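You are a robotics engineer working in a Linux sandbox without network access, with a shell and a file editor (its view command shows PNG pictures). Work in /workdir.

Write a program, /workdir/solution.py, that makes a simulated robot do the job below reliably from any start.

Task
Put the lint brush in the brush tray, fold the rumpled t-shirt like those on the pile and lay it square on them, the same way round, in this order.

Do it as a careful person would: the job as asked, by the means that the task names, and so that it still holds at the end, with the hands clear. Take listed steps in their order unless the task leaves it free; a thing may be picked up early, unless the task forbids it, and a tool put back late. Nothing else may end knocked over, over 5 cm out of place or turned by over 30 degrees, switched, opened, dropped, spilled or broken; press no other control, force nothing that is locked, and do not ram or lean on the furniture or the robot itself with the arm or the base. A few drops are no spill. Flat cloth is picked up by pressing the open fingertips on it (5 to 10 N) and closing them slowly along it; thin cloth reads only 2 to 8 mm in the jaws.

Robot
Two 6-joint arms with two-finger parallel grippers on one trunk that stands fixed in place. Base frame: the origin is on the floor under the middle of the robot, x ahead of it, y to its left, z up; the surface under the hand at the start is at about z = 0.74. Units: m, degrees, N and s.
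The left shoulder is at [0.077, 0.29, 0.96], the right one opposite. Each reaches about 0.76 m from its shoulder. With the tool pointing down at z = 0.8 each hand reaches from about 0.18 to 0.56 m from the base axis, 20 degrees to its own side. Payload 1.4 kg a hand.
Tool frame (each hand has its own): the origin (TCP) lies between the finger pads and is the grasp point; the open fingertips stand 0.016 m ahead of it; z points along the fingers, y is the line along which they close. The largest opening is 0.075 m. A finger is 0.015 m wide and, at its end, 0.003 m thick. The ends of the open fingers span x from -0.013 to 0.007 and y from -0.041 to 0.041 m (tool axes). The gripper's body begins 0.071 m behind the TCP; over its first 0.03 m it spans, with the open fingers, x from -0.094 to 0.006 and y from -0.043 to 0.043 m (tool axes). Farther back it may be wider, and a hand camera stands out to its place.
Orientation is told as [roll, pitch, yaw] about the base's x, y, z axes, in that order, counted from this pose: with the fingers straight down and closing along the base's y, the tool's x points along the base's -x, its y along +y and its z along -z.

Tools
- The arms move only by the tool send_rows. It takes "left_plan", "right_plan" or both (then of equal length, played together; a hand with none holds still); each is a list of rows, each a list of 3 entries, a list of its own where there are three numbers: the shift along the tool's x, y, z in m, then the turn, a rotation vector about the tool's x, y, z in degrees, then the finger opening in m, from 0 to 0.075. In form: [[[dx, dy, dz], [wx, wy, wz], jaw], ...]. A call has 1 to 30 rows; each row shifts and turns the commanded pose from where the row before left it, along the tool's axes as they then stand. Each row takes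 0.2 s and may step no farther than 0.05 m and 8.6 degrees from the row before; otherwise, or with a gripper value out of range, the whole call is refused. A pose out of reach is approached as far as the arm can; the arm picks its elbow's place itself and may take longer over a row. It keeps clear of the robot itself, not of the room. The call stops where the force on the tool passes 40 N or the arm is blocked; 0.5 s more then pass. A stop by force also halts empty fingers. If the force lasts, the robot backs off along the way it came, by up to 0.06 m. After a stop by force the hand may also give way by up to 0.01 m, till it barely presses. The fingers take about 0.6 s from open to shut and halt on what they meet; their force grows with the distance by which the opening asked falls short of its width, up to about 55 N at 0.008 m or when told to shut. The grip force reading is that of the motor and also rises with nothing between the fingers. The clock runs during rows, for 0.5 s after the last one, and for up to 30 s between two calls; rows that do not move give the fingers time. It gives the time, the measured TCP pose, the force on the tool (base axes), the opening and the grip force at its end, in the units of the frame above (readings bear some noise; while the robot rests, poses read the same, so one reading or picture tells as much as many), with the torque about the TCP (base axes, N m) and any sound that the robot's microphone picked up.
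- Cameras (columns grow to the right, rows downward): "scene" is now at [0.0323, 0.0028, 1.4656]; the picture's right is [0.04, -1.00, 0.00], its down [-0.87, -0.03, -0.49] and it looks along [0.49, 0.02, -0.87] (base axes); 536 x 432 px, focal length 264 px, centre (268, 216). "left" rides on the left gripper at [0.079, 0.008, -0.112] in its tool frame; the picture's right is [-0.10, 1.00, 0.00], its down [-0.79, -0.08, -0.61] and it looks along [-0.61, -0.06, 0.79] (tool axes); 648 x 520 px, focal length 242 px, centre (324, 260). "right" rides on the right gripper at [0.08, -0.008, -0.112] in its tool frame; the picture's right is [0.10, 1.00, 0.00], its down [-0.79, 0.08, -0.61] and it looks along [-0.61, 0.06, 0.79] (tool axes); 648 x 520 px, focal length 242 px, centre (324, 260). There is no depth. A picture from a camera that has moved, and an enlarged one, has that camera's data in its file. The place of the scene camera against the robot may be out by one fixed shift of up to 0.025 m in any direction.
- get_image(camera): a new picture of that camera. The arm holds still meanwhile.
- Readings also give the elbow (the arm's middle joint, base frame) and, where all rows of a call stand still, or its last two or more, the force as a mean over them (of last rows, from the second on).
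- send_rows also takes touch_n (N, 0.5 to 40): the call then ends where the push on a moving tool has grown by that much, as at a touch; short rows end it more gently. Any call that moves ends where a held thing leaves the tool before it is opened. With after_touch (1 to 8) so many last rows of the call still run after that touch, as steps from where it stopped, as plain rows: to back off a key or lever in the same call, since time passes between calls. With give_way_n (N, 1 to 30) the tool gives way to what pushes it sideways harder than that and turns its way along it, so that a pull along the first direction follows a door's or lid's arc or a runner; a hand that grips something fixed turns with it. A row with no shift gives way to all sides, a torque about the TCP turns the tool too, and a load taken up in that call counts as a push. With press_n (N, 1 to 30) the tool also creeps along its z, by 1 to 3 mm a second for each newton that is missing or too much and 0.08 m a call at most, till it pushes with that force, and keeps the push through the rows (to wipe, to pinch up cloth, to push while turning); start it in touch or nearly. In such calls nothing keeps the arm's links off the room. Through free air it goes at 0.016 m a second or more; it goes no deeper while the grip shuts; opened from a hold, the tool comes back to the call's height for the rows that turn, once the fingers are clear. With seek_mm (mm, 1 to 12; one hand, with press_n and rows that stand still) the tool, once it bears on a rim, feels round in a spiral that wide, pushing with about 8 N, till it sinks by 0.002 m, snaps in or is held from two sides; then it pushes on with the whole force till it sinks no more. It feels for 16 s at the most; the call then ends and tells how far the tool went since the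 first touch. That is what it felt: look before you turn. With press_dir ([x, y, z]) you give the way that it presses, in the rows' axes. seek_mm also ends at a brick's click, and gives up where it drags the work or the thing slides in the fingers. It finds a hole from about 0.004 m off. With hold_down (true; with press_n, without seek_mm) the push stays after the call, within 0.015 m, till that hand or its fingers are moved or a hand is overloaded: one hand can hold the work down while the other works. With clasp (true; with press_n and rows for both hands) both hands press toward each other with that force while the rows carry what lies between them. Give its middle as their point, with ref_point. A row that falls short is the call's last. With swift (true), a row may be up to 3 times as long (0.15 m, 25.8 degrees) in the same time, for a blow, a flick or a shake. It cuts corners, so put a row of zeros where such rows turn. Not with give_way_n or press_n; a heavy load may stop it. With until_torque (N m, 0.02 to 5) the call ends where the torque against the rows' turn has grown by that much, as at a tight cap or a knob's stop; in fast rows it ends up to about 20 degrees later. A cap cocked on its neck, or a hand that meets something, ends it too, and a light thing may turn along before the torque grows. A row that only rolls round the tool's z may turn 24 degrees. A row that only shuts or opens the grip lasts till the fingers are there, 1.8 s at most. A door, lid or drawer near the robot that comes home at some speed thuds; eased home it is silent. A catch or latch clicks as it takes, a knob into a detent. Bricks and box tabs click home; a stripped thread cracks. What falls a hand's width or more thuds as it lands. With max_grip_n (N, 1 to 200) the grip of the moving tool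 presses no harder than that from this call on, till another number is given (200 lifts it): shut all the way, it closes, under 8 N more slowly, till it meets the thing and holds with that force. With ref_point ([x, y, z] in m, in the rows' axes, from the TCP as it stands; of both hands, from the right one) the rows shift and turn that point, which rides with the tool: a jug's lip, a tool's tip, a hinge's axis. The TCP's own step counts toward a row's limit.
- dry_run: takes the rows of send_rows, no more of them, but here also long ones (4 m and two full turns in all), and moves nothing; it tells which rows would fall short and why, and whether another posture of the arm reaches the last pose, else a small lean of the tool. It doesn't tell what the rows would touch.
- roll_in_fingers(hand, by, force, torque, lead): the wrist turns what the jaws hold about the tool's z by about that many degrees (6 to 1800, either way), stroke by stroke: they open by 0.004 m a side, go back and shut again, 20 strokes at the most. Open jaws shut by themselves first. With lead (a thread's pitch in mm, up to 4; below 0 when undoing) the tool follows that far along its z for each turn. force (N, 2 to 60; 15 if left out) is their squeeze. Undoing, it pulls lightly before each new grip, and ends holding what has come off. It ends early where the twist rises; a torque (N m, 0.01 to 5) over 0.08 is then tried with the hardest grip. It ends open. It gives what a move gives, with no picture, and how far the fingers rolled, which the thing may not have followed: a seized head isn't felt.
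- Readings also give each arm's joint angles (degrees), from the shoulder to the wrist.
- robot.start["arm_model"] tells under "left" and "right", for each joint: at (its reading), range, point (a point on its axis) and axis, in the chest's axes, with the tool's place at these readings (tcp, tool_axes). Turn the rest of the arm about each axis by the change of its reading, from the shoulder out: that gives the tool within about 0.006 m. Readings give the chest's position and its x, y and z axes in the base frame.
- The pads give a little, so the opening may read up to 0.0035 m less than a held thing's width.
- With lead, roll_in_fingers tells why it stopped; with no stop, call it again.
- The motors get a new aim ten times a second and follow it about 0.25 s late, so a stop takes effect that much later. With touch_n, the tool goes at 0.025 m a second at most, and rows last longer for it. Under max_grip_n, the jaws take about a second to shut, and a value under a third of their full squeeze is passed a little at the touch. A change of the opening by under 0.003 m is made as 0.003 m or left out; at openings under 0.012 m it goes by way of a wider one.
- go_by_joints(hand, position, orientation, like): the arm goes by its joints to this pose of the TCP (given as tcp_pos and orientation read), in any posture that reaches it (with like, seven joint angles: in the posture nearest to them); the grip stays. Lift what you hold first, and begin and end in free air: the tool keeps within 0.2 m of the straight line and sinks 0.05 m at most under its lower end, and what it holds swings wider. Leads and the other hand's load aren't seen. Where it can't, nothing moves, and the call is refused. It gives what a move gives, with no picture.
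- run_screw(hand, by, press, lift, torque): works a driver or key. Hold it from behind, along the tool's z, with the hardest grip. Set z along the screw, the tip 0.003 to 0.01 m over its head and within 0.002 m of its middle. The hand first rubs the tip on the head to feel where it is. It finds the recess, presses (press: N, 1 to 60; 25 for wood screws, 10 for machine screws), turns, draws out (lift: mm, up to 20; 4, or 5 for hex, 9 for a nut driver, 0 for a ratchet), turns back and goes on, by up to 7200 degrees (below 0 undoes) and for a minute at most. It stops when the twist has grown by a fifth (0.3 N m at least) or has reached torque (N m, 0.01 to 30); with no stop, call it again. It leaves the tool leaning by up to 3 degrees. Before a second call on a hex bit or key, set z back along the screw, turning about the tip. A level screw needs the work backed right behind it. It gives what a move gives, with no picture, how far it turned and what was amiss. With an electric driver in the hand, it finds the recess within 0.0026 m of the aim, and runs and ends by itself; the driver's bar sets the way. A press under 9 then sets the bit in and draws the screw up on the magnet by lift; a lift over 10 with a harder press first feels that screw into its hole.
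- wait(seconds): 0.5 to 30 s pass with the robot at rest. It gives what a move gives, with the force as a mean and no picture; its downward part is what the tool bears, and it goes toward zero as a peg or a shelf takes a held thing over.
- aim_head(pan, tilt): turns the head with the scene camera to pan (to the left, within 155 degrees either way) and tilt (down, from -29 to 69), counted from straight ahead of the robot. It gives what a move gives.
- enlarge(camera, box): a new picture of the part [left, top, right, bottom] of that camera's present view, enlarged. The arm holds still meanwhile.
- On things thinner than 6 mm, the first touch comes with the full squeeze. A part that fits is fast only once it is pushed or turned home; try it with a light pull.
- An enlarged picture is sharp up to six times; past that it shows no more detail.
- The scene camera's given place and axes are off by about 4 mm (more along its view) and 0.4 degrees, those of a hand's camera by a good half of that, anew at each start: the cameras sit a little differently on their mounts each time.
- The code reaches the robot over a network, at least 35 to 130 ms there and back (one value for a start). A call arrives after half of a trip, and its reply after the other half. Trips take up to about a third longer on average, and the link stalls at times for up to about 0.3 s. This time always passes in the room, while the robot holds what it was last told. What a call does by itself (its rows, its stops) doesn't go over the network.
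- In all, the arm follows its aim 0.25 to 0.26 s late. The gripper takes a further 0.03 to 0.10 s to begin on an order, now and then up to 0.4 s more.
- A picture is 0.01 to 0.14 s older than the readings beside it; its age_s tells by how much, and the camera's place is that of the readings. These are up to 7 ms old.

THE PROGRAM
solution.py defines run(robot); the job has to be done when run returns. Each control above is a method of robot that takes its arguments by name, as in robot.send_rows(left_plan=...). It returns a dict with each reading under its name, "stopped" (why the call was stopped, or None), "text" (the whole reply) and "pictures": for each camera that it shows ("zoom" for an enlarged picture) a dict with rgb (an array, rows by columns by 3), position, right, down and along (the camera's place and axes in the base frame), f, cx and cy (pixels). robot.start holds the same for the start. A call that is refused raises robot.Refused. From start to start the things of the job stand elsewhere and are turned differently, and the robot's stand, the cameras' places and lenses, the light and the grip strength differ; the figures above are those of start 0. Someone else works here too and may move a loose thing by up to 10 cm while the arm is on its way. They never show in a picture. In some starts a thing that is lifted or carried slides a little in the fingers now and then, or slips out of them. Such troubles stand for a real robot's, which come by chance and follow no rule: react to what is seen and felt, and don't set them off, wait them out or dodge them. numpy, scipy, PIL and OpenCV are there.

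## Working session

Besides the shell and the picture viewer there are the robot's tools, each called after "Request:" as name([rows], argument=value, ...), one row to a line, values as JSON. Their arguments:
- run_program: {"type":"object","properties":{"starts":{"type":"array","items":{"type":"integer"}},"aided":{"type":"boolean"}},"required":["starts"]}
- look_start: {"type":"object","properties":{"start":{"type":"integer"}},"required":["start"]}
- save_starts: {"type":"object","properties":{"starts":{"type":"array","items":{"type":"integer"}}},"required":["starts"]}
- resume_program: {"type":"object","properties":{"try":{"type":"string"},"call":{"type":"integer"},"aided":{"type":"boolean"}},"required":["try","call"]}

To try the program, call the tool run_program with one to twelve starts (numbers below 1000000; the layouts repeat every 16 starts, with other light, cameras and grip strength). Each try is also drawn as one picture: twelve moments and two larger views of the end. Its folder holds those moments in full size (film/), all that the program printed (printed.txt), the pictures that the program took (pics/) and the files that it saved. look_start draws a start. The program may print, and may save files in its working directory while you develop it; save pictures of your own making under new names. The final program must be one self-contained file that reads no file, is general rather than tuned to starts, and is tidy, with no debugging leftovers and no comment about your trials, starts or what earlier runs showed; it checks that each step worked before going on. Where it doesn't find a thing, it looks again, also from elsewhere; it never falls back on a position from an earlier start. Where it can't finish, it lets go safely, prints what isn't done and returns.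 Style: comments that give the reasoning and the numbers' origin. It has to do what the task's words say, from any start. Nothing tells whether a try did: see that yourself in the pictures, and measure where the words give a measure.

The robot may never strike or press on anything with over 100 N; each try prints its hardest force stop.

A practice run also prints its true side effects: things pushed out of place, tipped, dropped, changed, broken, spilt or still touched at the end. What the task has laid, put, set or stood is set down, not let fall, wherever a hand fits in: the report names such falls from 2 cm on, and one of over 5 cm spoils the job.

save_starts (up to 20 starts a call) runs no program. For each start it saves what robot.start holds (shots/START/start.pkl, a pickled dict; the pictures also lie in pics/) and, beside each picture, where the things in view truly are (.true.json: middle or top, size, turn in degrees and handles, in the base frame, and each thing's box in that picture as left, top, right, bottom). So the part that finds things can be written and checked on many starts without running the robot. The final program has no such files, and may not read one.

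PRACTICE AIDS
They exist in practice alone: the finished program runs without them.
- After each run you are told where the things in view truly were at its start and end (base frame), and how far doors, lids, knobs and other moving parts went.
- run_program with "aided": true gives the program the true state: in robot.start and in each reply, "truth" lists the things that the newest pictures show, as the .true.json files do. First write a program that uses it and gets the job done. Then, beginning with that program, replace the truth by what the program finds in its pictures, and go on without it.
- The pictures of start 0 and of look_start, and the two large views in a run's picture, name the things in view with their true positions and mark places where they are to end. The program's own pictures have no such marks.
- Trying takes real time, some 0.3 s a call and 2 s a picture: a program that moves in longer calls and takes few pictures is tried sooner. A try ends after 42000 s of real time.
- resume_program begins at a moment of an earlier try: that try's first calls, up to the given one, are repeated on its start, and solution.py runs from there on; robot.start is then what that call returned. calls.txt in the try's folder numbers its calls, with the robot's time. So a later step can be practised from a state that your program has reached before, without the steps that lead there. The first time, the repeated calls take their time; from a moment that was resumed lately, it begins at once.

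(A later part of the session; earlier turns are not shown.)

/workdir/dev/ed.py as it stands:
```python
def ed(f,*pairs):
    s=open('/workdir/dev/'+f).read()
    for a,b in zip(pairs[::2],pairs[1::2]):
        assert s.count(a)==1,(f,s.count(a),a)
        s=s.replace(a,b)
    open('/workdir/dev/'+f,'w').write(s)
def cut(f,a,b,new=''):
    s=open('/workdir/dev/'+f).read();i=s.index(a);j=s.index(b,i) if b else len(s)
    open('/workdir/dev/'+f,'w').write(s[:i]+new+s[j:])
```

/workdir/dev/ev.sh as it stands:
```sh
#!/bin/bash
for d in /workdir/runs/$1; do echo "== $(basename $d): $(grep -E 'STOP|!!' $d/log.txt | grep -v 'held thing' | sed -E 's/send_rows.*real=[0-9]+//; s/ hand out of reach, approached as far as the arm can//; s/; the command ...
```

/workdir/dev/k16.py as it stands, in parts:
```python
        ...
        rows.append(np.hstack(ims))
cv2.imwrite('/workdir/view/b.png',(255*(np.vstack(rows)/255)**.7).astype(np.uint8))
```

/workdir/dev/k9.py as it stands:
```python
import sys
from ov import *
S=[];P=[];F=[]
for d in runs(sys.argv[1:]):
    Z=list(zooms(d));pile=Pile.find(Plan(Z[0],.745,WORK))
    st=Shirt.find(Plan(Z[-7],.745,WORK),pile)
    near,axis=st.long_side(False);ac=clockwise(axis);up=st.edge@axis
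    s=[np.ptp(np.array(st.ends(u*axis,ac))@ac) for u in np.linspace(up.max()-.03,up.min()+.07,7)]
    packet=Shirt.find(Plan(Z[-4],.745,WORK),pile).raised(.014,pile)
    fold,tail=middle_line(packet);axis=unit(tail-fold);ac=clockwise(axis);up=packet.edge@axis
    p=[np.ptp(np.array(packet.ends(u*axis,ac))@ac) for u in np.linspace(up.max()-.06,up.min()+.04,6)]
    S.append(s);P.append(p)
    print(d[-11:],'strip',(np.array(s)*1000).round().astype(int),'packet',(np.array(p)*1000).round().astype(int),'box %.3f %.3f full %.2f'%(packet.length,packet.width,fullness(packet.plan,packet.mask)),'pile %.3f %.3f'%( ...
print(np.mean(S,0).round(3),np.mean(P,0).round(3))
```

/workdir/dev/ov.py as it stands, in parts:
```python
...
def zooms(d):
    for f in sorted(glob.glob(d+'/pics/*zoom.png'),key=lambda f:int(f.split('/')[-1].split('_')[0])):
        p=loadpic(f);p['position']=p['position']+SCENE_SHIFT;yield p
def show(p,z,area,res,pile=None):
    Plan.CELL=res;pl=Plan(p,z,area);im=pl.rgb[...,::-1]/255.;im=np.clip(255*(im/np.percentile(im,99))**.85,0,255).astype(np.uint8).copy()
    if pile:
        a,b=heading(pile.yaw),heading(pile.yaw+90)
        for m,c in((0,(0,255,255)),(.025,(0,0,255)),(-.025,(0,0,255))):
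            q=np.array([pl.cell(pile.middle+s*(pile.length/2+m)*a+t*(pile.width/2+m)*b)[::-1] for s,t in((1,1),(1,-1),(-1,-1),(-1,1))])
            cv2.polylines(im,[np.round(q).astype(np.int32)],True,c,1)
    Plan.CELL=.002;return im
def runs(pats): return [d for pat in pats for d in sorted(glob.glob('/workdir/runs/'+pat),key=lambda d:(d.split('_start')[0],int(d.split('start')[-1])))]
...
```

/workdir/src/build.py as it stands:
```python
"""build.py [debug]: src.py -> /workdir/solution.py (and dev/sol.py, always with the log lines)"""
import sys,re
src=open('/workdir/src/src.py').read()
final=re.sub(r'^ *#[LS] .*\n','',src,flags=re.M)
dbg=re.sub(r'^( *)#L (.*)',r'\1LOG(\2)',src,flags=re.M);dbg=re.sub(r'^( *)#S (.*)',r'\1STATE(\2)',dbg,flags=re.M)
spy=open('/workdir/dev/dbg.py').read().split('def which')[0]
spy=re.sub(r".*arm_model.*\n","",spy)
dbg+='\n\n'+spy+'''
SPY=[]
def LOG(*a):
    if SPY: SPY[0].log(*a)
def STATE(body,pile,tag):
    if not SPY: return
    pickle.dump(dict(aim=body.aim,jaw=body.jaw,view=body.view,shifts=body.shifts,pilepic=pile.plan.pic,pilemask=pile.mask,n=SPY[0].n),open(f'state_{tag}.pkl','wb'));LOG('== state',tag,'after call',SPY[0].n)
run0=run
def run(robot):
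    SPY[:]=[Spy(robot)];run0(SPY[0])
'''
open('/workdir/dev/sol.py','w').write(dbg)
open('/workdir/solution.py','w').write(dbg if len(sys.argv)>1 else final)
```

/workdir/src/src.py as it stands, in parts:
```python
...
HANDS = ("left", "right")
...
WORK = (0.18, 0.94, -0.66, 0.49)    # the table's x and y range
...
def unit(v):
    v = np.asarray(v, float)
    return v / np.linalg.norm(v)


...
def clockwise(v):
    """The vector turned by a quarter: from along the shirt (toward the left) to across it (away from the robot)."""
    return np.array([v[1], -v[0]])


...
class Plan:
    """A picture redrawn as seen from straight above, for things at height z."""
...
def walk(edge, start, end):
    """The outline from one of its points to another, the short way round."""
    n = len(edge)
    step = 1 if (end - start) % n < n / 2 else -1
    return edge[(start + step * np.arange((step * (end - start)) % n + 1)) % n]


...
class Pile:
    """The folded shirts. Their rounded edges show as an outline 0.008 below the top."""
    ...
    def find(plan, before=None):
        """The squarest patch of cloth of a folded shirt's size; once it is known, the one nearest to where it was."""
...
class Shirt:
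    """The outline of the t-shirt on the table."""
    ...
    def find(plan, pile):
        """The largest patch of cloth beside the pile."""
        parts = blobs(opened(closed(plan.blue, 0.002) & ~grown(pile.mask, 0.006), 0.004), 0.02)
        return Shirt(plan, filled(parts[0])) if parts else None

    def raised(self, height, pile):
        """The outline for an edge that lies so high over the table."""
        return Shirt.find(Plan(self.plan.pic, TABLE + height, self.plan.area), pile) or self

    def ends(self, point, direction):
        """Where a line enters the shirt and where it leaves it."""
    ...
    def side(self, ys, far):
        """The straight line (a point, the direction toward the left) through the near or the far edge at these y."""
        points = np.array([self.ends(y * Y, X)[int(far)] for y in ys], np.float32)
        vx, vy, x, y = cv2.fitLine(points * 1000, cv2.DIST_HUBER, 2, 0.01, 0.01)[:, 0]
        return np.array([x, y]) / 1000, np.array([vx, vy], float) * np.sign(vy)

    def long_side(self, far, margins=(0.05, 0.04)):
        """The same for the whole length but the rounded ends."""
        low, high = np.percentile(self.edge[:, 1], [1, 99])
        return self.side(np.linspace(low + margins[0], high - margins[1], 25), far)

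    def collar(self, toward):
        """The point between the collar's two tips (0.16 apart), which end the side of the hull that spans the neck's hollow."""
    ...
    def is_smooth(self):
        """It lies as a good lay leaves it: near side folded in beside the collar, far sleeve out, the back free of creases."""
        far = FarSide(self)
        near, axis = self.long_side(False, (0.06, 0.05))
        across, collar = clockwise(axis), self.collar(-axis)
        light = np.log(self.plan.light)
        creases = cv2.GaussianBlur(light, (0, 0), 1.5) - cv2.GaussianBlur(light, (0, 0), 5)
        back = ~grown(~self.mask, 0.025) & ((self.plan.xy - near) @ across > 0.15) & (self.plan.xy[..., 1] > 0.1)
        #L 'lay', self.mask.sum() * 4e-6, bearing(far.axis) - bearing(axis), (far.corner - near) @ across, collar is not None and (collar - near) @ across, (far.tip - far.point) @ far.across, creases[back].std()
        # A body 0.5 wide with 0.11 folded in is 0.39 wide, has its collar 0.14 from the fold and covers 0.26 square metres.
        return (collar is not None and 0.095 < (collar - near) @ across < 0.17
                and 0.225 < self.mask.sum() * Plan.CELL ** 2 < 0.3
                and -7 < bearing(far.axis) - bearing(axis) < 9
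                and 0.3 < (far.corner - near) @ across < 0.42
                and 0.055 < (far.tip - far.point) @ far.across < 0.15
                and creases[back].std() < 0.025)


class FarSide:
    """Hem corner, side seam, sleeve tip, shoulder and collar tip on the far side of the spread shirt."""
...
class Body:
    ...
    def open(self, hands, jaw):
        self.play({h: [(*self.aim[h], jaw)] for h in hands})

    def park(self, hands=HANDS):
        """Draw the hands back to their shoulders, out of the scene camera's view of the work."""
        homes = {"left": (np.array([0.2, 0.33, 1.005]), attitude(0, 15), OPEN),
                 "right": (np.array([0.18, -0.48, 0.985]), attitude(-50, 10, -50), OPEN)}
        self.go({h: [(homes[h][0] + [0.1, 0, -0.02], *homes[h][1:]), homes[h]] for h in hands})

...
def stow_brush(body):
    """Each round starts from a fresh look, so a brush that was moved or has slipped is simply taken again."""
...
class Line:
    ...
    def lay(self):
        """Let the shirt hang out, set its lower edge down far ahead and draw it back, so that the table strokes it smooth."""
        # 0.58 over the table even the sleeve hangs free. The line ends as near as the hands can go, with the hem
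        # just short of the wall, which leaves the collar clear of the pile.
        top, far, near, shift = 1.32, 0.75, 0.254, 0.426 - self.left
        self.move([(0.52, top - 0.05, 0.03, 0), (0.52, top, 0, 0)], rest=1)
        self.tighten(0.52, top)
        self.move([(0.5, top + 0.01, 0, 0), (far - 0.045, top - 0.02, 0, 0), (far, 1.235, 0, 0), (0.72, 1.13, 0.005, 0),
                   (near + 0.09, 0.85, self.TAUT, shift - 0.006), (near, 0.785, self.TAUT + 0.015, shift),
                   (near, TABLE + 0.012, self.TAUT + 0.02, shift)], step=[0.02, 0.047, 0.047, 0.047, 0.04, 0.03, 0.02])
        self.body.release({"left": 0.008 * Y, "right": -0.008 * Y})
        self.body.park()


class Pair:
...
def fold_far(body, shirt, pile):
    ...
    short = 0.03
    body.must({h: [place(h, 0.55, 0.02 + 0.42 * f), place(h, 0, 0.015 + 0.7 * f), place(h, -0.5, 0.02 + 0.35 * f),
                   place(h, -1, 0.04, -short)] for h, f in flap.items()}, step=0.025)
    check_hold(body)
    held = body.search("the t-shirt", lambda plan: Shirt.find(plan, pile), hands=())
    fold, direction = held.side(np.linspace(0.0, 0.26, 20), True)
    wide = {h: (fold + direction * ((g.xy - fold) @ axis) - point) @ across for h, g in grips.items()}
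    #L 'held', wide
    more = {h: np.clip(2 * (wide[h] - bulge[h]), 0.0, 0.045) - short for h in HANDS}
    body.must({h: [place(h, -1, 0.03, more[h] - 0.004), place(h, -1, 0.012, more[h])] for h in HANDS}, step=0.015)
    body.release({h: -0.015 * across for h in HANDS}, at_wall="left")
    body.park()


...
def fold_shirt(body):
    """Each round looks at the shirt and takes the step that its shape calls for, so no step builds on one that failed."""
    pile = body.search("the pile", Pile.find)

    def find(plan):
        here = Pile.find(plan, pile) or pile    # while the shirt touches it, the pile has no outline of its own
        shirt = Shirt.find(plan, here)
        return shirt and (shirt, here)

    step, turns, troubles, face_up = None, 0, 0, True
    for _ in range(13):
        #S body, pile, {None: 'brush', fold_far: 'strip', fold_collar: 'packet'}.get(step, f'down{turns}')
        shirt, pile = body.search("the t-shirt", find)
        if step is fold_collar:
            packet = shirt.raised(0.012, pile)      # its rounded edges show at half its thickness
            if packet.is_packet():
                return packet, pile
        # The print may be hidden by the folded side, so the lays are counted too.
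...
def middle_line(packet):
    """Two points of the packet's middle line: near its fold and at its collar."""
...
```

```bash
cd /workdir/dev; python3 k9.py '072*' '073*' '075*' '076*' '080*' | cut -c5-; cat ov.py
```

```text
start60 strip [245 269 271 273 270 267 259] packet [255 270 280 284 280 277] box 0.363 0.285 full 0.91 pile 0.354 0.283
start61 strip [247 269 281 287 285 279 271] packet [270 275 282 292 283 288] box 0.381 0.292 full 0.91 pile 0.356 0.283
start62 strip [243 265 281 279 277 275 263] packet [278 300 288 294 289 294] box 0.376 0.306 full 0.88 pile 0.357 0.285
start63 strip [261 275 281 281 273 269 263] packet [280 296 298 292 284 288] box 0.374 0.300 full 0.92 pile 0.350 0.283
start64 strip [241 265 273 273 269 269 259] packet [265 276 277 283 284 287] box 0.362 0.288 full 0.92 pile 0.358 0.285
start65 strip [215 249 267 271 267 267 257] packet [260 259 268 274 270 273] box 0.364 0.275 full 0.93 pile 0.359 0.287
start66 strip [263 279 281 275 271 271 263] packet [271 284 294 290 287 289] box 0.378 0.294 full 0.90 pile 0.350 0.281
start67 strip [225 265 274 274 270 267 256] packet [265 267 287 289 285 287] box 0.365 0.290 full 0.90 pile 0.359 0.285
start68 strip [229 253 275 285 285 283 277] packet [280 299 289 296 300 301] box 0.353 0.302 full 0.92 pile 0.354 0.281
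start69 strip [271 271 271 266 261 259 253] packet [242 270 274 278 279 278] box 0.374 0.280 full 0.91 pile 0.356 0.283
start70 strip [252 265 277 288 279 280 271] packet [276 274 281 288 288 286] box 0.378 0.290 full 0.92 pile 0.356 0.283
start71 strip [238 257 271 277 276 273 265] packet [264 275 279 282 280 285] box 0.386 0.286 full 0.91 pile 0.356 0.283
start72 strip [267 274 277 279 278 275 267] packet [281 288 284 284 282 288] box 0.390 0.292 full 0.93 pile 0.357 0.286
start73 strip [230 263 275 275 273 270 253] packet [262 270 269 278 284 280] box 0.368 0.284 full 0.92 pile 0.353 0.281
start74 strip [252 266 278 275 269 266 256] packet [259 276 291 302 297 300] box 0.370 0.303 full 0.89 pile 0.358 0.287
start75 strip [245 268 273 272 269 265 251] packet [259 272 275 280 279 276] box 0.373 0.284 full 0.91 pile 0.354 0.283
start76 strip [229 265 277 281 281 283 273] packet [272 278 284 292 292 288] box 0.358 0.293 full 0.92 pile 0.353 0.281
start77 strip [237 269 279 283 279 275 267] packet [272 281 285 289 290 287] box 0.373 0.294 full 0.93 pile 0.357 0.287
start78 strip [235 259 266 276 269 265 254] packet [253 259 266 269 269 275] box 0.369 0.276 full 0.91 pile 0.358 0.285
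start79 strip [245 264 275 277 275 271 258] packet [276 286 278 284 285 283] box 0.366 0.301 full 0.89 pile 0.349 0.277
start80 strip [229 261 274 274 272 267 263] packet [261 279 277 287 289 288] box 0.363 0.290 full 0.91 pile 0.359 0.287
start81 strip [263 281 286 279 275 277 276] packet [285 311 305 295 293 289] box 0.379 0.313 full 0.90 pile 0.360 0.287
start82 strip [265 275 285 289 281 275 261] packet [261 290 296 299 298 300] box 0.374 0.303 full 0.91 pile 0.356 0.283
start83 strip [281 281 283 279 277 273 265] packet [268 287 286 290 290 288] box 0.366 0.298 full 0.91 pile 0.355 0.283
start84 strip [233 259 277 279 285 285 277] packet [281 293 298 300 300 296] box 0.363 0.303 full 0.92 pile 0.353 0.281
start85 strip [229 249 273 277 273 269 259] packet [258 268 268 278 280 284] box 0.376 0.285 full 0.91 pile 0.363 0.289
start86 strip [251 291 285 288 281 275 269] packet [281 298 316 302 300 300] box 0.369 0.320 full 0.88 pile 0.356 0.285
start87 strip [243 263 273 271 276 271 259] packet [255 273 278 280 278 284] box 0.376 0.286 full 0.91 pile 0.359 0.285
start88 strip [265 277 283 281 279 273 255] packet [252 281 281 281 279 287] box 0.380 0.288 full 0.90 pile 0.354 0.279
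start89 strip [233 253 285 293 293 295 293] packet [284 300 298 304 306 304] box 0.374 0.308 full 0.92 pile 0.365 0.290
45 0.267 0.277 0.279 0.276 0.273 0.264] [0.268 0.281 0.284 0.288 0.287 0.288]
"""ov.py pattern... : per run a column: last lay, strip, packet, end (with the pile's box); needs no log"""
import sys,glob
from top import loadpic
from sol import *
def zooms(d):
    for f in sorted(glob.glob(d+'/pics/*zoom.png'),key=lambda f:int(f.split('/')[-1].split('_')[0])):
        p=loadpic(f);p['position']=p['position']+SCENE_SHIFT;yield p
def show(p,z,area,res,pile=None):
    Plan.CELL=res;pl=Plan(p,z,area);im=pl.rgb[...,::-1]/255.;im=np.clip(255*(im/np.percentile(im,99))**.85,0,255).astype(np.uint8).copy()
    if pile:
        a,b=heading(pile.yaw),heading(pile.yaw+90)
        for m,c in((0,(0,255,255)),(.025,(0,0,255)),(-.025,(0,0,255))):
            q=np.array([pl.cell(pile.middle+s*(pile.length/2+m)*a+t*(pile.width/2+m)*b)[::-1] for s,t in((1,1),(1,-1),(-1,-1),(-1,1))])
            cv2.polylines(im,[np.round(q).astype(np.int32)],True,c,1)
    Plan.CELL=.002;return im
def runs(pats): return [d for pat in pats for d in sorted(glob.glob('/workdir/runs/'+pat),key=lambda d:(d.split('_start')[0],int(d.split('start')[-1])))]
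if __name__=='__main__':
    cols=[];W=256
    for d in runs(sys.argv[1:]):
        Z=list(zooms(d));pile=Pile.find(Plan(Z[0],.745,WORK));r=.76/W
        ims=[show(Z[-9],.745,(.19,.76,-.27,.49),r),show(Z[-7],.745,(.19,.58,-.27,.49),r),show(Z[-4],.752,(.19,.59,-.23,.27),.5/W),show(Z[-1],.79,(.14,.6,-.6,-.2),.4/W,pile)]
        cv2.putText(ims[0],d.split('/')[-1],(2,12),0,.45,(0,0,0),1);cols.append(np.vstack(ims))
    cv2.imwrite('/workdir/view/a.png',np.hstack(cols))
```

```bash
cd /workdir/dev; cat > k17.py <<'EOF'
import sys
from ov import *
ims=[]
for d in runs(sys.argv[1:]):
    Z=list(zooms(d));pile=Pile.find(Plan(Z[0],.745,WORK))
    s=Shirt.find(Plan(Z[-9],.745,WORK),pile);far=FarSide(s)
    near,axis=s.long_side(False,(.06,.05));ac=clockwise(axis);col=s.collar(-axis)
    hem=np.array([s.ends(far.point-k*far.across,far.axis)[1]@far.axis for k in (.01,.02,.04,.08,.12,.16,.2)])
    st=Shirt.find(Plan(Z[-7],.745,WORK),pile);n2,a2=st.long_side(False);f2,_=st.long_side(True);c2=clockwise(a2);up=st.edge@a2;col2=st.collar(-a2)
    us=up.max()-np.array([.02,.04,.06,.08,.1,.15,.2,.3,.4,.5,.6])
    w=[(st.ends(u*a2,c2)[1]-n2)@c2 for u in us]
    packet=Shirt.find(Plan(Z[-4],.745,WORK),pile).raised(.014,pile)
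    print(d[-2:],'neck %.3f corner %.3f'%((col-near)@ac,(far.corner-near)@ac),'hem',(1000*(hem-hem[4])).round().astype(int),'far',(1000*np.array(w)).round().astype(int),'neck2 %.3f'%((col2-n2)@c2),'box %.3f'%packet.width)
    c=far.corner
    im=np.vstack([show(Z[-9],.745,(c[0]-.16,c[0]+.04,c[1]-.14,c[1]+.06),.2/150)[:150,:150],show(Z[-7],.745,(c[0]-.24,c[0]-.04,c[1]-.14,c[1]+.06),.2/150)[:150,:150]]);cv2.putText(im,d[-2:],(2,12),0,.45,(0,0,0));ims.append(im)
while len(ims)%10: ims.append(ims[0]*0)
cv2.imwrite('/workdir/view/b.png',np.vstack([np.hstack(ims[i:i+10]) for i in range(0,len(ims),10)]))
EOF
python3 k17.py '072*' '073*' '075*' '076*' '080*'
```

```text
60 neck 0.132 corner 0.359 hem [-21  -5   0  -3   0   1   2] far [244 247 253 258 262 271 274 273 271 271 264] neck2 0.134 box 0.285
61 neck 0.134 corner 0.362 hem [ 2  0 -1 -2  0 -1  1] far [251 249 252 258 264 277 282 284 286 282 280] neck2 0.135 box 0.292
62 neck 0.128 corner 0.356 hem [ 3  0 -2 -3  0  2  3] far [239 239 245 253 257 275 281 278 278 277 269] neck2 0.129 box 0.306
63 neck 0.125 corner 0.340 hem [ 2  1 -4 -2  0  0  0] far [249 264 278 281 281 277 282 281 275 272 267] neck2 0.127 box 0.300
64 neck 0.130 corner 0.386 hem [-4 -4 -2 -1  0  1  2] far [248 250 251 255 258 268 273 272 271 270 265] neck2 0.131 box 0.288
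65 neck 0.128 corner 0.364 hem [ 3  3 -2 -1  0  1  3] far [221 230 233 237 244 258 264 268 268 268 264] neck2 0.128 box 0.275
66 neck 0.108 corner 0.364 hem [ 2  0 -2 -2  0  0 -2] far [264 269 271 275 277 281 281 276 276 271 269] neck2 0.131 box 0.294
67 neck 0.134 corner 0.350 hem [-1  0  1 -1  0  0 -1] far [227 244 242 251 255 270 274 273 271 268 260] neck2 0.140 box 0.290
68 neck 0.146 corner 0.350 hem [-1 -2 -1  0  0  2  2] far [228 232 237 243 249 260 274 283 285 284 281] neck2 0.147 box 0.302
69 neck 0.133 corner 0.350 hem [ 6  7  6  3  0 -1 -2] far [265 269 267 264 261 273 272 267 264 261 257] neck2 0.136 box 0.280
70 neck 0.144 corner 0.363 hem [-2 -3 -3 -3  0  2  4] far [251 258 263 270 271 271 277 282 281 278 274] neck2 0.145 box 0.290
71 neck 0.125 corner 0.362 hem [ 2  0 -6 -3  0  0 -1] far [234 239 240 246 253 263 273 275 275 274 268] neck2 0.126 box 0.286
72 neck 0.141 corner 0.382 hem [-5 -5 -2 -4  0  2  2] far [262 265 268 269 270 276 277 276 278 277 272] neck2 0.137 box 0.292
73 neck 0.125 corner 0.370 hem [ 2  1 -1 -1  0  2  1] far [237 242 245 250 257 267 271 274 272 269 261] neck2 0.129 box 0.284
74 neck 0.111 corner 0.320 hem [-1  2  3 -1  0  2  1] far [222 254 251 256 262 273 278 276 273 267 260] neck2 0.119 box 0.303
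75 neck 0.132 corner 0.351 hem [-2 -3 -6 -5  0  1  2] far [242 250 253 260 267 271 274 272 269 267 258] neck2 0.141 box 0.284
76 neck 0.129 corner 0.359 hem [-15  -5  -2   0   0  -1   1] far [234 240 247 253 263 268 275 281 284 284 285] neck2 0.130 box 0.293
77 neck 0.130 corner 0.358 hem [ 1 -1 -6 -3  0 -1 -2] far [237 243 250 256 263 274 278 280 281 274 272] neck2 0.129 box 0.294
78 neck 0.132 corner 0.359 hem [-4 -2  0  2  0 -1 -1] far [239 246 256 257 254 263 265 272 271 266 261] neck2 0.132 box 0.276
79 neck 0.127 corner 0.347 hem [-10  -8  -7  -7   0   1   4] far [238 242 247 253 256 269 274 276 274 272 264] neck2 0.126 box 0.301
80 neck 0.134 corner 0.366 hem [4 5 0 0 0 0 0] far [234 237 247 246 251 264 273 272 274 269 265] neck2 0.133 box 0.290
81 neck 0.122 corner 0.377 hem [-6 -7 -4 -2  0  0  2] far [270 271 274 277 279 283 285 279 275 277 275] neck2 0.125 box 0.313
82 neck 0.135 corner 0.363 hem [ 5  2 -4  0  0 -1 -3] far [252 260 261 264 272 280 284 287 283 278 269] neck2 0.133 box 0.303
83 neck 0.124 corner 0.345 hem [-2 -3 -3 -4  0  3  2] far [269 275 276 278 282 280 285 279 281 273 267] neck2 0.126 box 0.298
84 neck 0.150 corner 0.372 hem [-6 -5 -3 -1  0 -1 -2] far [235 238 242 247 253 264 273 281 285 285 281] neck2 0.150 box 0.303
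85 neck 0.125 corner 0.357 hem [ 9  8  3 -2  0  1  1] far [228 231 237 240 246 258 271 274 274 271 266] neck2 0.127 box 0.285
86 neck 0.138 corner 0.312 hem [-51 -34  -6   0   0  -1  -3] far [249 296 307 301 290 288 283 288 281 275 270] neck2 0.147 box 0.320
87 neck 0.136 corner 0.346 hem [-3  2  1 -1  0 -2 -4] far [242 245 253 256 260 270 275 270 277 274 263] neck2 0.143 box 0.286
88 neck 0.125 corner 0.378 hem [-3 -5 -6 -3  0  1  5] far [261 264 268 272 273 280 283 282 280 275 263] neck2 0.124 box 0.288
89 neck 0.146 corner 0.350 hem [7 4 0 1 0 2 1] far [230 234 239 245 250 265 280 290 293 297 296] neck2 0.149 box 0.308
```

View /workdir/view/b.png

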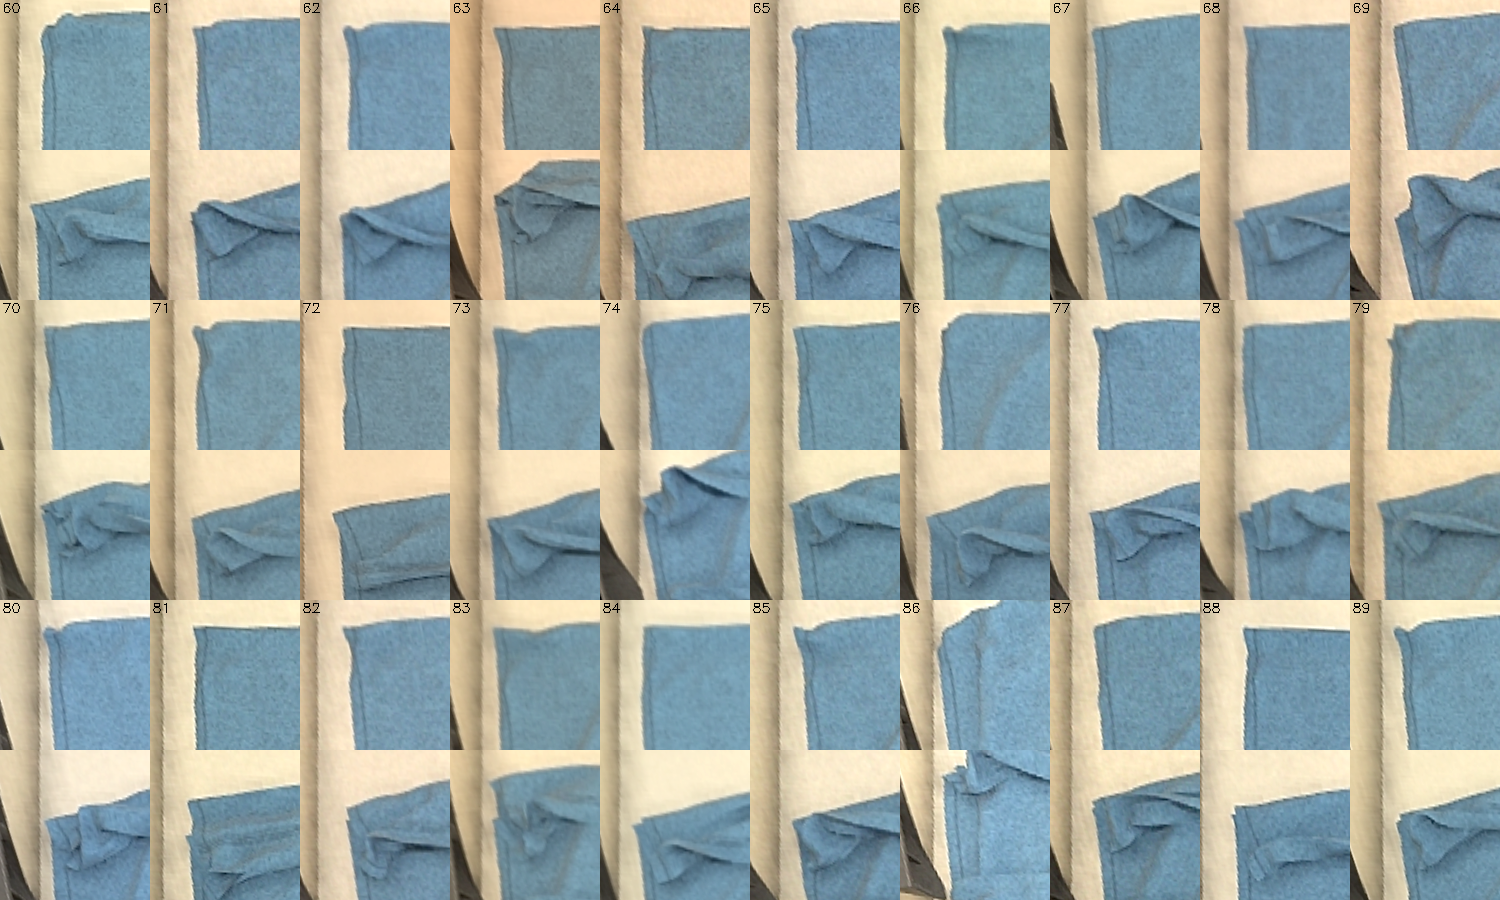

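```bash
cd /workdir/dev; for d in ../runs/067* ../runs/072* ../runs/075*; do echo $(basename $d) $(grep -h "^far\|^held" $d/log.txt | sed 's/np.float64//g; s/corner.*//; s/\([0-9]\.[0-9]\{3\}\)[0-9]*/\1/g'); done; cat > k18.py <<'EOF'
from ov import *
rows=[]
for d in runs(sys.argv[1:]):
    Z=list(zooms(d))
    rows.append(np.hstack([show(z,.745,(.19,.76,-.27,.49),.76/380) for z in Z[-11:-6]]))
cv2.imwrite('/workdir/view/b.png',np.vstack(rows))
EOF
python3 k18.py 080_start86 080_start89 080_start84; cat dbg.py
```

```text
067_start54 far [ 0.514 -0.205] 91.6 neck 0.145 held {'left': (0.015), 'right': (0.028)}
067_start55 far [ 0.495 -0.217] 88.8 neck 0.123 held {'left': (0.015), 'right': (0.026)}
067_start56 far [ 0.521 -0.231] 91.1 neck 0.136 held {'left': (0.027), 'right': (0.021)}
067_start57 far [ 0.511 -0.195] 90.0 neck 0.135 held {'left': (0.014), 'right': (0.005)}
067_start58 far [ 0.479 -0.205] 88.3 neck 0.119 held {'left': (-0.000), 'right': (0.021)}
067_start59 far [ 0.507 -0.204] 89.2 neck 0.139 held {'left': (0.021), 'right': (0.019)}
072_start60 far [ 0.499 -0.222] 89.4 neck 0.132 held {'left': (0.017), 'right': (0.012)}
072_start61 far [ 0.503 -0.22 ] 90.0 neck 0.134 held {'left': (0.005), 'right': (0.031)}
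072_start62 far [ 0.493 -0.21 ] 87.7 neck 0.128 held {'left': (0.016), 'right': (0.027)}
072_start63 far [ 0.486 -0.209] 88.9 neck 0.125 held {'left': (0.031), 'right': (0.017)}
072_start64 far [ 0.501 -0.204] 89.7 neck 0.13 held {'left': (0.014), 'right': (0.031)}
072_start65 far [ 0.494 -0.196] 89.6 neck 0.128 held {'left': (0.009), 'right': (0.030)}
075_start72 far [ 0.519 -0.237] 90.5 neck 0.141 held {'left': (0.017), 'right': (0.034)}
075_start73 far [ 0.508 -0.2 ] 90.1 neck 0.125 held {'left': (0.014), 'right': (0.018)}
075_start74 far [ 0.502 -0.193] 90.1 neck 0.111 held {'left': (0.017), 'right': (0.023)}
075_start75 far [ 0.501 -0.196] 89.4 neck 0.132 held {'left': (0.007), 'right': (0.022)}
075_start76 far [ 0.498 -0.202] 89.4 neck 0.129 held {'left': (0.024), 'right': (0.034)}
075_start77 far [ 0.49 -0.222] 89.6 neck 0.13 held {'left': (0.009), 'right': (0.036)}
import sys,time,pickle,json,numpy as np
class Spy:
    """logs every call to log.txt"""
    def __init__(s,robot):
        s._r=robot;s.Refused=robot.Refused;s.start=dict(robot.start);s.n=0;s.t0=time.time();s.truth=robot.start.get('truth')
        s.f=open('log.txt','w',buffering=1)
        if 'arm_model' not in s.start: s.start['arm_model']=pickle.load(open('/workdir/shots/0/start.pkl','rb'))['arm_model']
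        s.body=None
    def log(s,*a): print(*a,file=s.f)
    def state(s,body,tag): state(body,tag)
    def shirt(s):
        for t in s.truth or []:
            if t['name']=='cleanroom t-shirt': return t
    def __getattr__(s,name):
        fn=getattr(s._r,name)
        def call(**kw):
            r=fn(**kw);s.n+=1
            if r.get('truth'): s.truth=r['truth']
            o={k:(len(v) if 'plan' in k else v) for k,v in kw.items()}
            s.log(f'#{s.n} {name} {o} t={r.get("clock")} real={time.time()-s.t0:.0f}',*(['STOP',r['stopped']] if r.get('stopped') else []),*[f'!!{k}: {v}' for k,v in r.items() if 'reach' in k or 'sound' in k or 'short' in k])
            if name=='send_rows':
                for h in('left','right'):
                    if h+'_plan' in kw: s.log('     ',h[0],r[h+'_tcp_pos'],r[h+'_orientation'],'F',r[h+'_wrist_force'],'w',r[h+'_width'],'g',r[h+'_gripper_force'])
            if name in('enlarge','get_image') and kw['camera']=='scene' and r.get('truth') and s.shirt():
                t=s.shirt();s.log('      shirt',t.get('own_corners'),'neck',t.get('neck'),'open',t.get('lies_open'),'top',t.get('top_z'));s.log('      things-corners',t.get('corners'),t.get('centre'))
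            if name=='enlarge' and r.get('truth'): s.log('      things',[(t['name'][:10],t.get('centre') or t.get('top'),t.get('yaw'),t.get('tilt'),t.get('size')) for t in r['truth'] if t['name']!='cleanroom t-shirt'])
            return r
        return call
def which(robot):
    import os
    return int(os.getcwd().split('start')[-1].split('_')[0])
def state(body,tag):
    pickle.dump(dict(aim=body.aim,jaw=body.jaw,view=body.view,shifts=body.shifts,pile=getattr(body,"pile",None),n=body.robot.n),open(f'state_{tag}.pkl','wb'));body.robot.log('== state',tag,'after call',body.robot.n)
def restore(body,path):
    d=pickle.load(open(path,'rb'));body.aim=d['aim'];body.jaw=d['jaw'];body.view=d["view"];body.shifts=d.get("shifts",[np.array([0,.003])]*3);body.pile=d["pile"]
```

View /workdir/view/b.png

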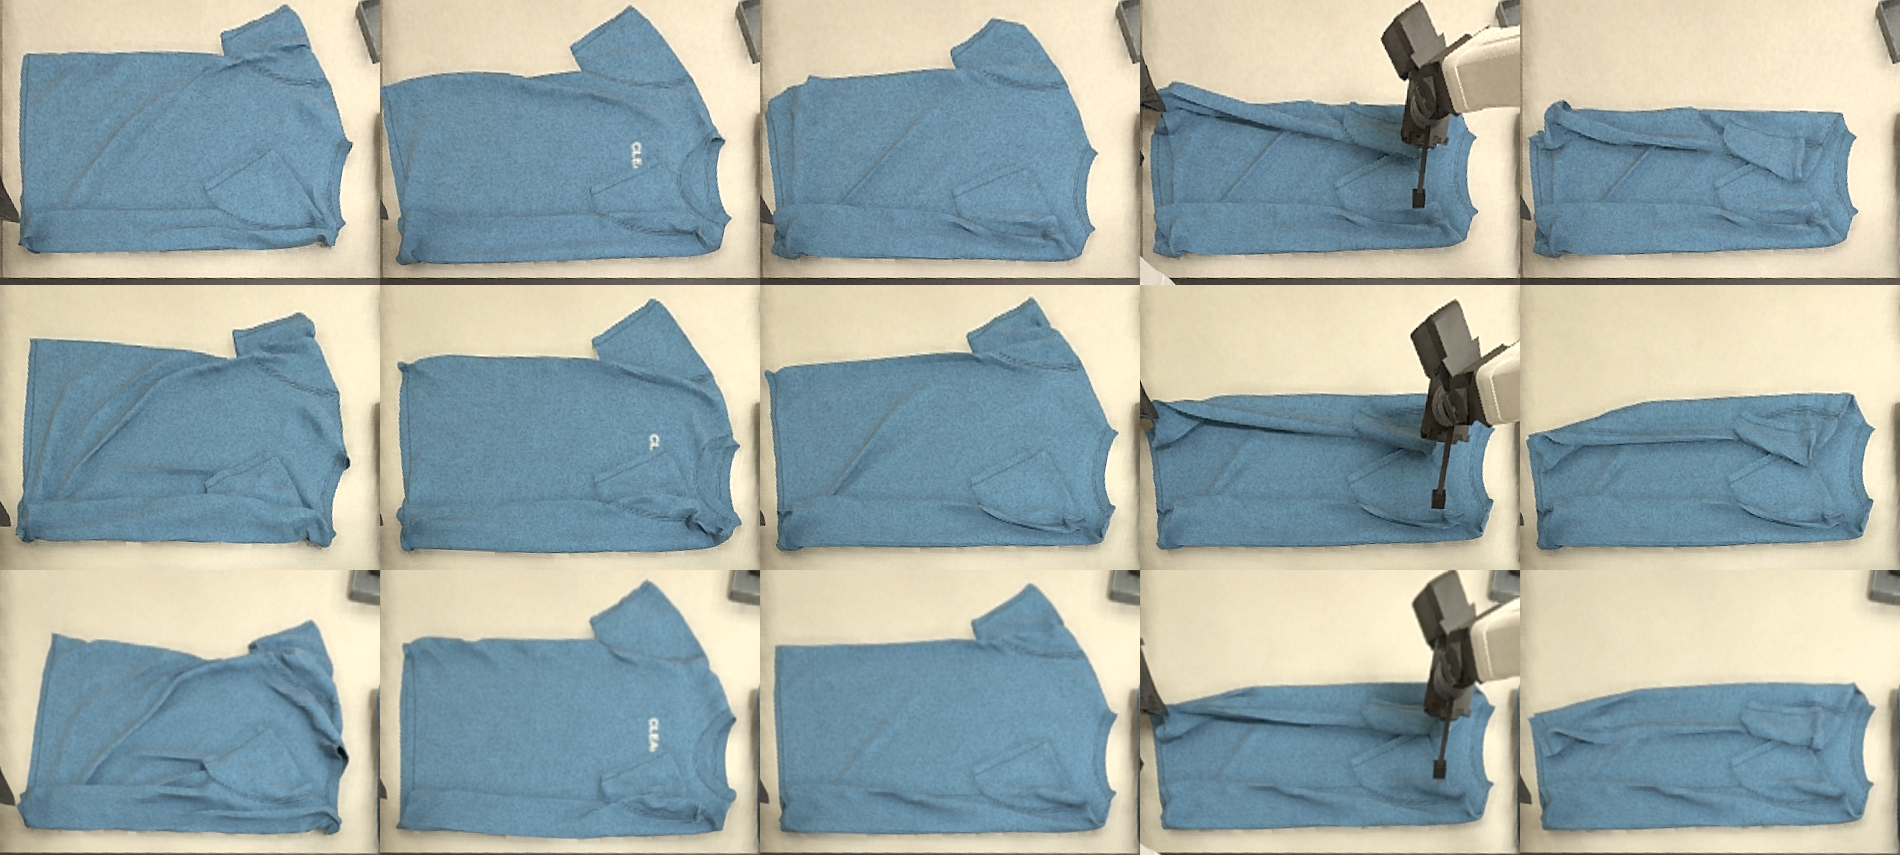

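```bash
cd /workdir/dev; cat > k19.py <<'EOF'
from ov import *
R=[]
for d in runs(sys.argv[1:]):
    Z=list(zooms(d));pile=Pile.find(Plan(Z[0],.745,WORK))
    shirt,held,st,prev=(Shirt.find(Plan(Z[i],.745,WORK),pile) for i in(-9,-8,-7,-10))
    edge, far = shirt.edge, FarSide(shirt)
    near, along = shirt.long_side(False, (0.06, 0.05));collar = shirt.collar(-along)
    neck = (collar - near) @ clockwise(along);T=np.clip(neck + 0.136, 0.266, 0.278)
    point = collar + (T - neck) * clockwise(along)
    axis = unit(near + ((far.corner - near) @ along) * along + 0.275 * clockwise(along) - point);across = clockwise(axis)
    corner = edge[np.argmax(edge @ (across + axis))]
    top = walk(edge, int(np.argmax(edge @ (across - 0.5 * axis))), int(np.argmax(edge @ -axis)))
    top = top[np.linalg.norm(top - top[0], axis=1) > 0.025]
    sleeve = top[np.argmin(np.abs((top - point) @ across - 0.178))]
    fold, direction = held.side(np.linspace(0.0, 0.26, 20), True)
    wl,wr=[(fold + direction * ((g - fold) @ axis) - point) @ across for g in (corner,sleeve)]
    res=[np.mean([(st.ends(y*Y,X)[1]-point)@across for y in ys]) for ys in ((.38,.35,.32),(.15,.1,.05),(-.05,-.08,-.11))]
    packet=Shirt.find(Plan(Z[-4],.745,WORK),pile).raised(.014,pile)
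    f,t=middle_line(packet);a=unit(t-f);ac=clockwise(a);up=packet.edge@a
    pw=np.median([np.ptp(np.array(packet.ends(u*a,ac))@ac) for u in np.linspace(up.max()-.1,up.min()+.04,9)])
    R.append([int(d[-2:]),neck,T,wl,wr,*res,pw,packet.width,FarSide(prev).corner[1],far.corner[1]])
R=np.array(R);R[:,1:]*=1000
print('st neck T wl wr hem mid sh pw box prevy y');print(R[np.argsort(R[:,4])].round().astype(int))
for k in (7,8,9):
    A=np.c_[np.ones(len(R)),R[:,2]-270,R[:,3]-15,R[:,4]-25];c=np.linalg.lstsq(A,R[:,k],rcond=None)[0];print(k,c.round(2),R[:,k].std().round(1),(R[:,k]-A@c).std().round(1))
EOF
python3 k19.py '072*' '073*' '075*' '076*' '080*'
```

```text
st neck T wl wr hem mid sh pw box prevy y
[[ 85 125 266  18  10 -16  10  10 276 285 476 482]
 [ 60 132 268  18  13   0  13  14 277 285 452 456]
 [ 66 108 266  15  14   6  14  16 288 294 442 446]
 [ 82 135 271  35  17   2  21  19 297 303 448 470]
 [ 63 125 266  32  17  11  21  21 290 300 470 472]
 [ 69 133 269   1  18   3  12  17 276 280 458 476]
 [ 81 122 266  33  19  12  15  19 297 313 466 462]
 [ 73 125 266  14  19  -3  17  16 278 284 478 474]
 [ 88 125 266  18  20   6  20  17 282 288 450 446]
 [ 84 150 278  14  21  -9  17  18 298 303 442 458]
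 [ 68 146 278  18  21 -13  20  22 296 302 456 472]
 [ 75 132 268   8  22   5  18  19 276 284 476 486]
 [ 80 134 270   2  22  -8  16  19 287 290 476 482]
 [ 74 111 266  18  23   3  20  21 296 303 464 478]
 [ 83 124 266  26  23  12  22  23 290 298 462 476]
 [ 89 146 278  29  24 -19  18  26 302 308 452 480]
 [ 87 136 272  10  24  -7  16  17 278 286 444 456]
 [ 71 125 266  18  26  -8  20  21 280 286 474 482]
 [ 79 127 266  25  27  -7  18  20 282 301 482 448]
 [ 62 128 266  16  27  -4  19  21 292 306 484 474]
 [ 78 132 268   0  27  -5  18  18 267 276 478 474]
 [ 65 128 266  10  31  -8  19  24 269 275 490 480]
 [ 64 130 266  15  32   4  17  19 281 288 490 472]
 [ 61 134 270   6  32  -6  18  17 285 292 460 458]
 [ 67 134 270   7  34   1  19  20 284 290 480 490]
 [ 70 144 278   2  34   2  21  22 286 290 470 484]
 [ 76 129 266  25  34  -5  17  23 288 293 476 458]
 [ 72 141 277  17  35   1  15  20 284 292 448 444]
 [ 86 138 274  35  35  20  24  23 302 320 490 470]
 [ 77 130 266   9  37  -7  16  17 287 294 462 458]]
7 [19.4   0.15  0.13  0.25] 3.1 2.3
8 [2.855e+02 8.600e-01 5.900e-01 8.000e-02] 9.0 5.8
9 [2.9313e+02 6.7000e-01 7.9000e-01 2.0000e-01] 10.5 6.3
```

```bash
cd /workdir/dev; cat > /tmp/e.py <<'EOF'
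from ed import *
ed('../src/src.py',
'''        # A body 0.5 wide with 0.11 folded in is 0.39 wide, has its collar 0.14 from the fold and covers 0.26 square metres.
        return (collar is not None and 0.095 < (collar - near) @ across < 0.17
''','''        # Where front and back have shifted against each other, the hem's far corner is blunt.
        outer, inner = (self.ends(far.point - inside * far.across, far.axis)[1] for inside in (0.02, 0.12))
        # A body 0.5 wide with 0.11 folded in is 0.39 wide, has its collar 0.14 from the fold and covers 0.26 square metres.
        return (collar is not None and 0.095 < (collar - near) @ across < 0.17
                and (inner - outer) @ far.axis < 0.02
''',
'''np.clip(neck + 0.136, 0.266, 0.278)''','''np.clip(neck + 0.136, 0.266, 0.274)''',
'''    more = {h: np.clip(2 * (wide[h] - bulge[h]), 0.0, 0.045) - short for h in HANDS}
''','''    # A flap that lags at the hem lies loose, and spreads more when the strip is doubled: it is drawn in farther.
    wide["right"] += (wide["left"] - short / 2) / 3
    more = {h: np.clip(2 * (wide[h] - bulge[h]), 0.0, 0.05) - short for h in HANDS}
''')
EOF
PYTHONPATH=. python3 /tmp/e.py; python3 ../src/build.py debug; cat > k20.py <<'EOF'
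from ov import *
for d in runs(sys.argv[1:]):
    Z=list(zooms(d));pile=Pile.find(Plan(Z[0],.745,WORK))
    print(d[-2:],Shirt.find(Plan(Z[-9],.745,WORK),pile).is_smooth(),end='; ')
EOF
python3 k20.py '072*' '073*' '075*' '076*' '080*'; echo; ls ../runs/080_start86/pics | grep zoom.png | tr '\n' ' '; python3 - <<'EOF'
s=open('/workdir/solution.py').read()
a='step, turns, troubles, face_up = None, 0, 0, True'
assert a in s
s=s.replace(a,'step, turns, troubles, face_up = turn_over, 2, 0, False').replace("        body.park()\n        stow_brush(body)\n","        body.park()\n")
open('/workdir/solution.py','w').write(s)
EOF
grep -n enlarge ../runs/080_start86/calls.txt | tr '\n' ';'
```

```text
60 True; 61 True; 62 True; 63 True; 64 True; 65 True; 66 True; 67 True; 68 True; 69 True; 70 True; 71 True; 72 True; 73 True; 74 True; 75 True; 76 True; 77 True; 78 True; 79 True; 80 True; 81 True; 82 True; 83 True; 84 True; 85 True; 86 False; 87 True; 88 True; 89 True; 
004_zoom.png 020_zoom.png 033_zoom.png 046_zoom.png 047_zoom.png 048_zoom.png 061_zoom.png 084_zoom.png 110_zoom.png 135_zoom.png 149_zoom.png 154_zoom.png 183_zoom.png 191_zoom.png 196_zoom.png 228_zoom.png 233_zoom.png 242_zoom.png 4:4 4.4 s enlarge;17:17 24.1 s enlarge;27:27 38.9 s enlarge;37:37 54.8 s enlarge;38:38 55.0 s enlarge;39:39 55.2 s enlarge;49:49 74.8 s enlarge;66:66 112.4 s enlarge;87:87 153.4 s enlarge;108:108 194.9 s enlarge;120:120 216.9 s enlarge;124:124 229.3 s enlarge;150:150 267.8 s enlarge;158:158 280.9 s enlarge;162:162 289.4 s enlarge;191:191 338.5 s enlarge;196:196 344.6 s enlarge;204:204 357.5 s enlarge;
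```

Request:
resume_program(try="080_start86", call=107)

```text
start 86: the program ran to its end; ended at 458 s after 144 calls; force stops 0; side effects: none; picture: runs/081_start86/film.png
truly, at the start (base frame, m): lint brush middle [0.502, 0.333, 0.752], turned 4.0 degrees; cleanroom t-shirt middle [0.451, -0.041, 0.754], its own corners (two of the hem, then the upper outer ends) [[0.212, 0.164, 0.742], [0.201, -0.19, 0.764], [0.577, -0.237, 0.743], [0.594, 0.231, 0.747]], the middle of its top edge [0.597, -0.049, 0.77], 44% lying open; folded cleanroom t-shirt middle [0.366, -0.396, 0.769], turned -89.0 degrees; folded cleanroom t-shirt middle [0.384, -0.403, 0.749], turned -92.0 degrees
truly, at the end (base frame, m): lint brush middle [0.722, -0.361, 0.756], turned -70.0 degrees; brush tray top [0.71, -0.353, 0.744], turned -71.0 degrees; cleanroom t-shirt middle [0.333, -0.39, 0.792], its own corners (two of the hem, then the upper outer ends) [[0.4, -0.322, 0.784], [0.444, -0.437, 0.788], [0.326, -0.42, 0.784], [0.369, -0.429, 0.793]], the middle of its top edge [0.515, -0.389, 0.781], 29% lying open; folded cleanroom t-shirt middle [0.366, -0.396, 0.769], turned -89.0 degrees; folded cleanroom t-shirt middle [0.384, -0.403, 0.749], turned -92.0 degrees
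The t-shirt lies on the pile: it passes the pile's edges by 1.5 cm and its middle is 1.4 cm off.
```

```bash
cd /workdir/dev; cat > k18.py <<'EOF'
from ov import *
d=runs(sys.argv[1:])[0]
Z=list(zooms(d));pile=Pile.find(Plan(Z[0],.745,WORK))
ims=[show(z,.745,(.19,.76,-.27,.49),.76/380) for z in Z[-11:-8]+[Z[-7],Z[-4]]]+[show(z,.79,(.1,.67,-.7,.06),.76/380,pile) for z in Z[-3:]]
cv2.imwrite('/workdir/view/b.png',np.vstack([np.hstack(ims[:4]),np.hstack(ims[4:])]))
EOF
python3 k18.py 081_start86; python3 k9.py 081*  '081*'; grep -v "^#\|^   " ../runs/081_start86/log.txt | sed 's/np.float64//g; s/\([0-9]\.[0-9]\{4\}\)[0-9]*/\1/g' | cut -c1-170; tail -3 ../runs/081_start86/log.txt | cut -c1-150
```

```text
081_start86 strip [235 273 289 293 283 275 263] packet [259 279 302 312 316 318] box 0.351 0.321 full 0.88 pile 0.356 0.285
081_start86 strip [235 273 289 293 283 275 263] packet [259 279 302 312 316 318] box 0.351 0.321 full 0.88 pile 0.356 0.285
[0.235 0.273 0.289 0.293 0.283 0.275 0.263] [0.259 0.279 0.302 0.312 0.316 0.318]
== state down2 after call 4
lay 0.2445 6.1706 0.3120 0.1379 0.0726 0.0176
turn [ 0.456 -0.182] 5.3039 [0.4872 0.4742] [ 0.532 -0.148]
sight left [0.49  0.441] [-0.017  0.008] 0.008
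sight right [ 0.531 -0.139] [-0.019  0.015] 0.003
pinched [('left', 'deep', (0.0668), 'width', 0.0037), ('right', 'deep', (0.0183), 'width', 0.0031)]
span 0.584 0.029 0.011
span 0.604 0.029 0.022
== state down3 after call 25
turn [ 0.462 -0.162] 5.6218 [0.4875 0.4909] [ 0.532 -0.118]
sight left [0.491 0.458] [-0.017  0.008] 0.011
sight right [ 0.531 -0.109] [-0.02   0.013] 0.009
pinched [('left', 'deep', (0.0851), 'width', 0.0046), ('right', 'deep', (0.0217), 'width', 0.0035)]
span 0.571 0.039 0.011
span 0.591 0.039 0.027
== state down4 after call 46
lay 0.2434 1.7839 0.3732 0.1293 0.0959 0.0194
far [ 0.518 -0.16 ] 90.2 neck 0.129 corner [0.614 0.462] [ 0.696 -0.014]
sight left [0.604 0.454] [-0.015  0.011] 0.023
sight right [ 0.692 -0.007] [-0.014  0.029] 0.018
pinched [('left', 'deep', (0.0333), 'width', 0.0024), ('right', 'deep', (0.0079), 'width', 0.0031)]
held {'left': (0.0449), 'right': (0.0119)}
== state strip after call 62
sight left [ 0.287 -0.12 ] [-0.023 -0.002] 0.01
pinched [('left', 'deep', (0.0269), 'width', 0.0033)]
sight right [ 0.5   -0.107] [-0.027  0.01 ] 0.026
pinched [('right', 'deep', (0.0207), 'width', 0.004)]
pair [ 0.2979 -0.1187  ] [ 0.4989 -0.1010] 0.1994 -0.0125 {'left': array([-0.0226 , -0.0019,  0.        ]), 'right': array([-0.0135,  0.0151,  0.        ])}
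strip 1.5 length 0.5881 tips 0.0619
top -0.391 end 0.204 0.0729 drift -0.0012
hem shows 0.0077 0.0077
== state packet after call 99
at pile [-0.0174  0.0045] 0.0166
sight left [ 0.299 -0.083] [-0.02  -0.003] 0.014
pinched [('left', 'deep', (0.0297), 'width', 0.0066)]
sight right [ 0.555 -0.043] [-0.041 -0.007] 0.021
pinched [('right', 'deep', (0.0281), 'width', 0.0073)]
pair [ 0.3037 -0.0783] [ 0.5507 -0.0394] 0.2419 -0.0055 {'left': array([-0.0201, -0.0030,  0.        ]), 'right': array([-0.0234,  0.0019,  0.        ])}
packet 7.7 wide 0.3220 0.3227 up -0.0370 0.3155 aside 0.0040
end [ 0.2502 -0.3982] [ 0.3774 -0.4032]
wider -0.018
astray -0.015 [ 0.2382 -0.3982] 0.0119
== state done after call 143
      r [0.1818, -0.4812, 1.0148] [-0.6, -11.1, -50.3] F [3.5, -1.5, 1.9] w 0.0746 g 0.0
== state done after call 143
#144 enlarge {'camera': 'scene', 'box': [70, 122, 509, 335]} t=None real=2508
```

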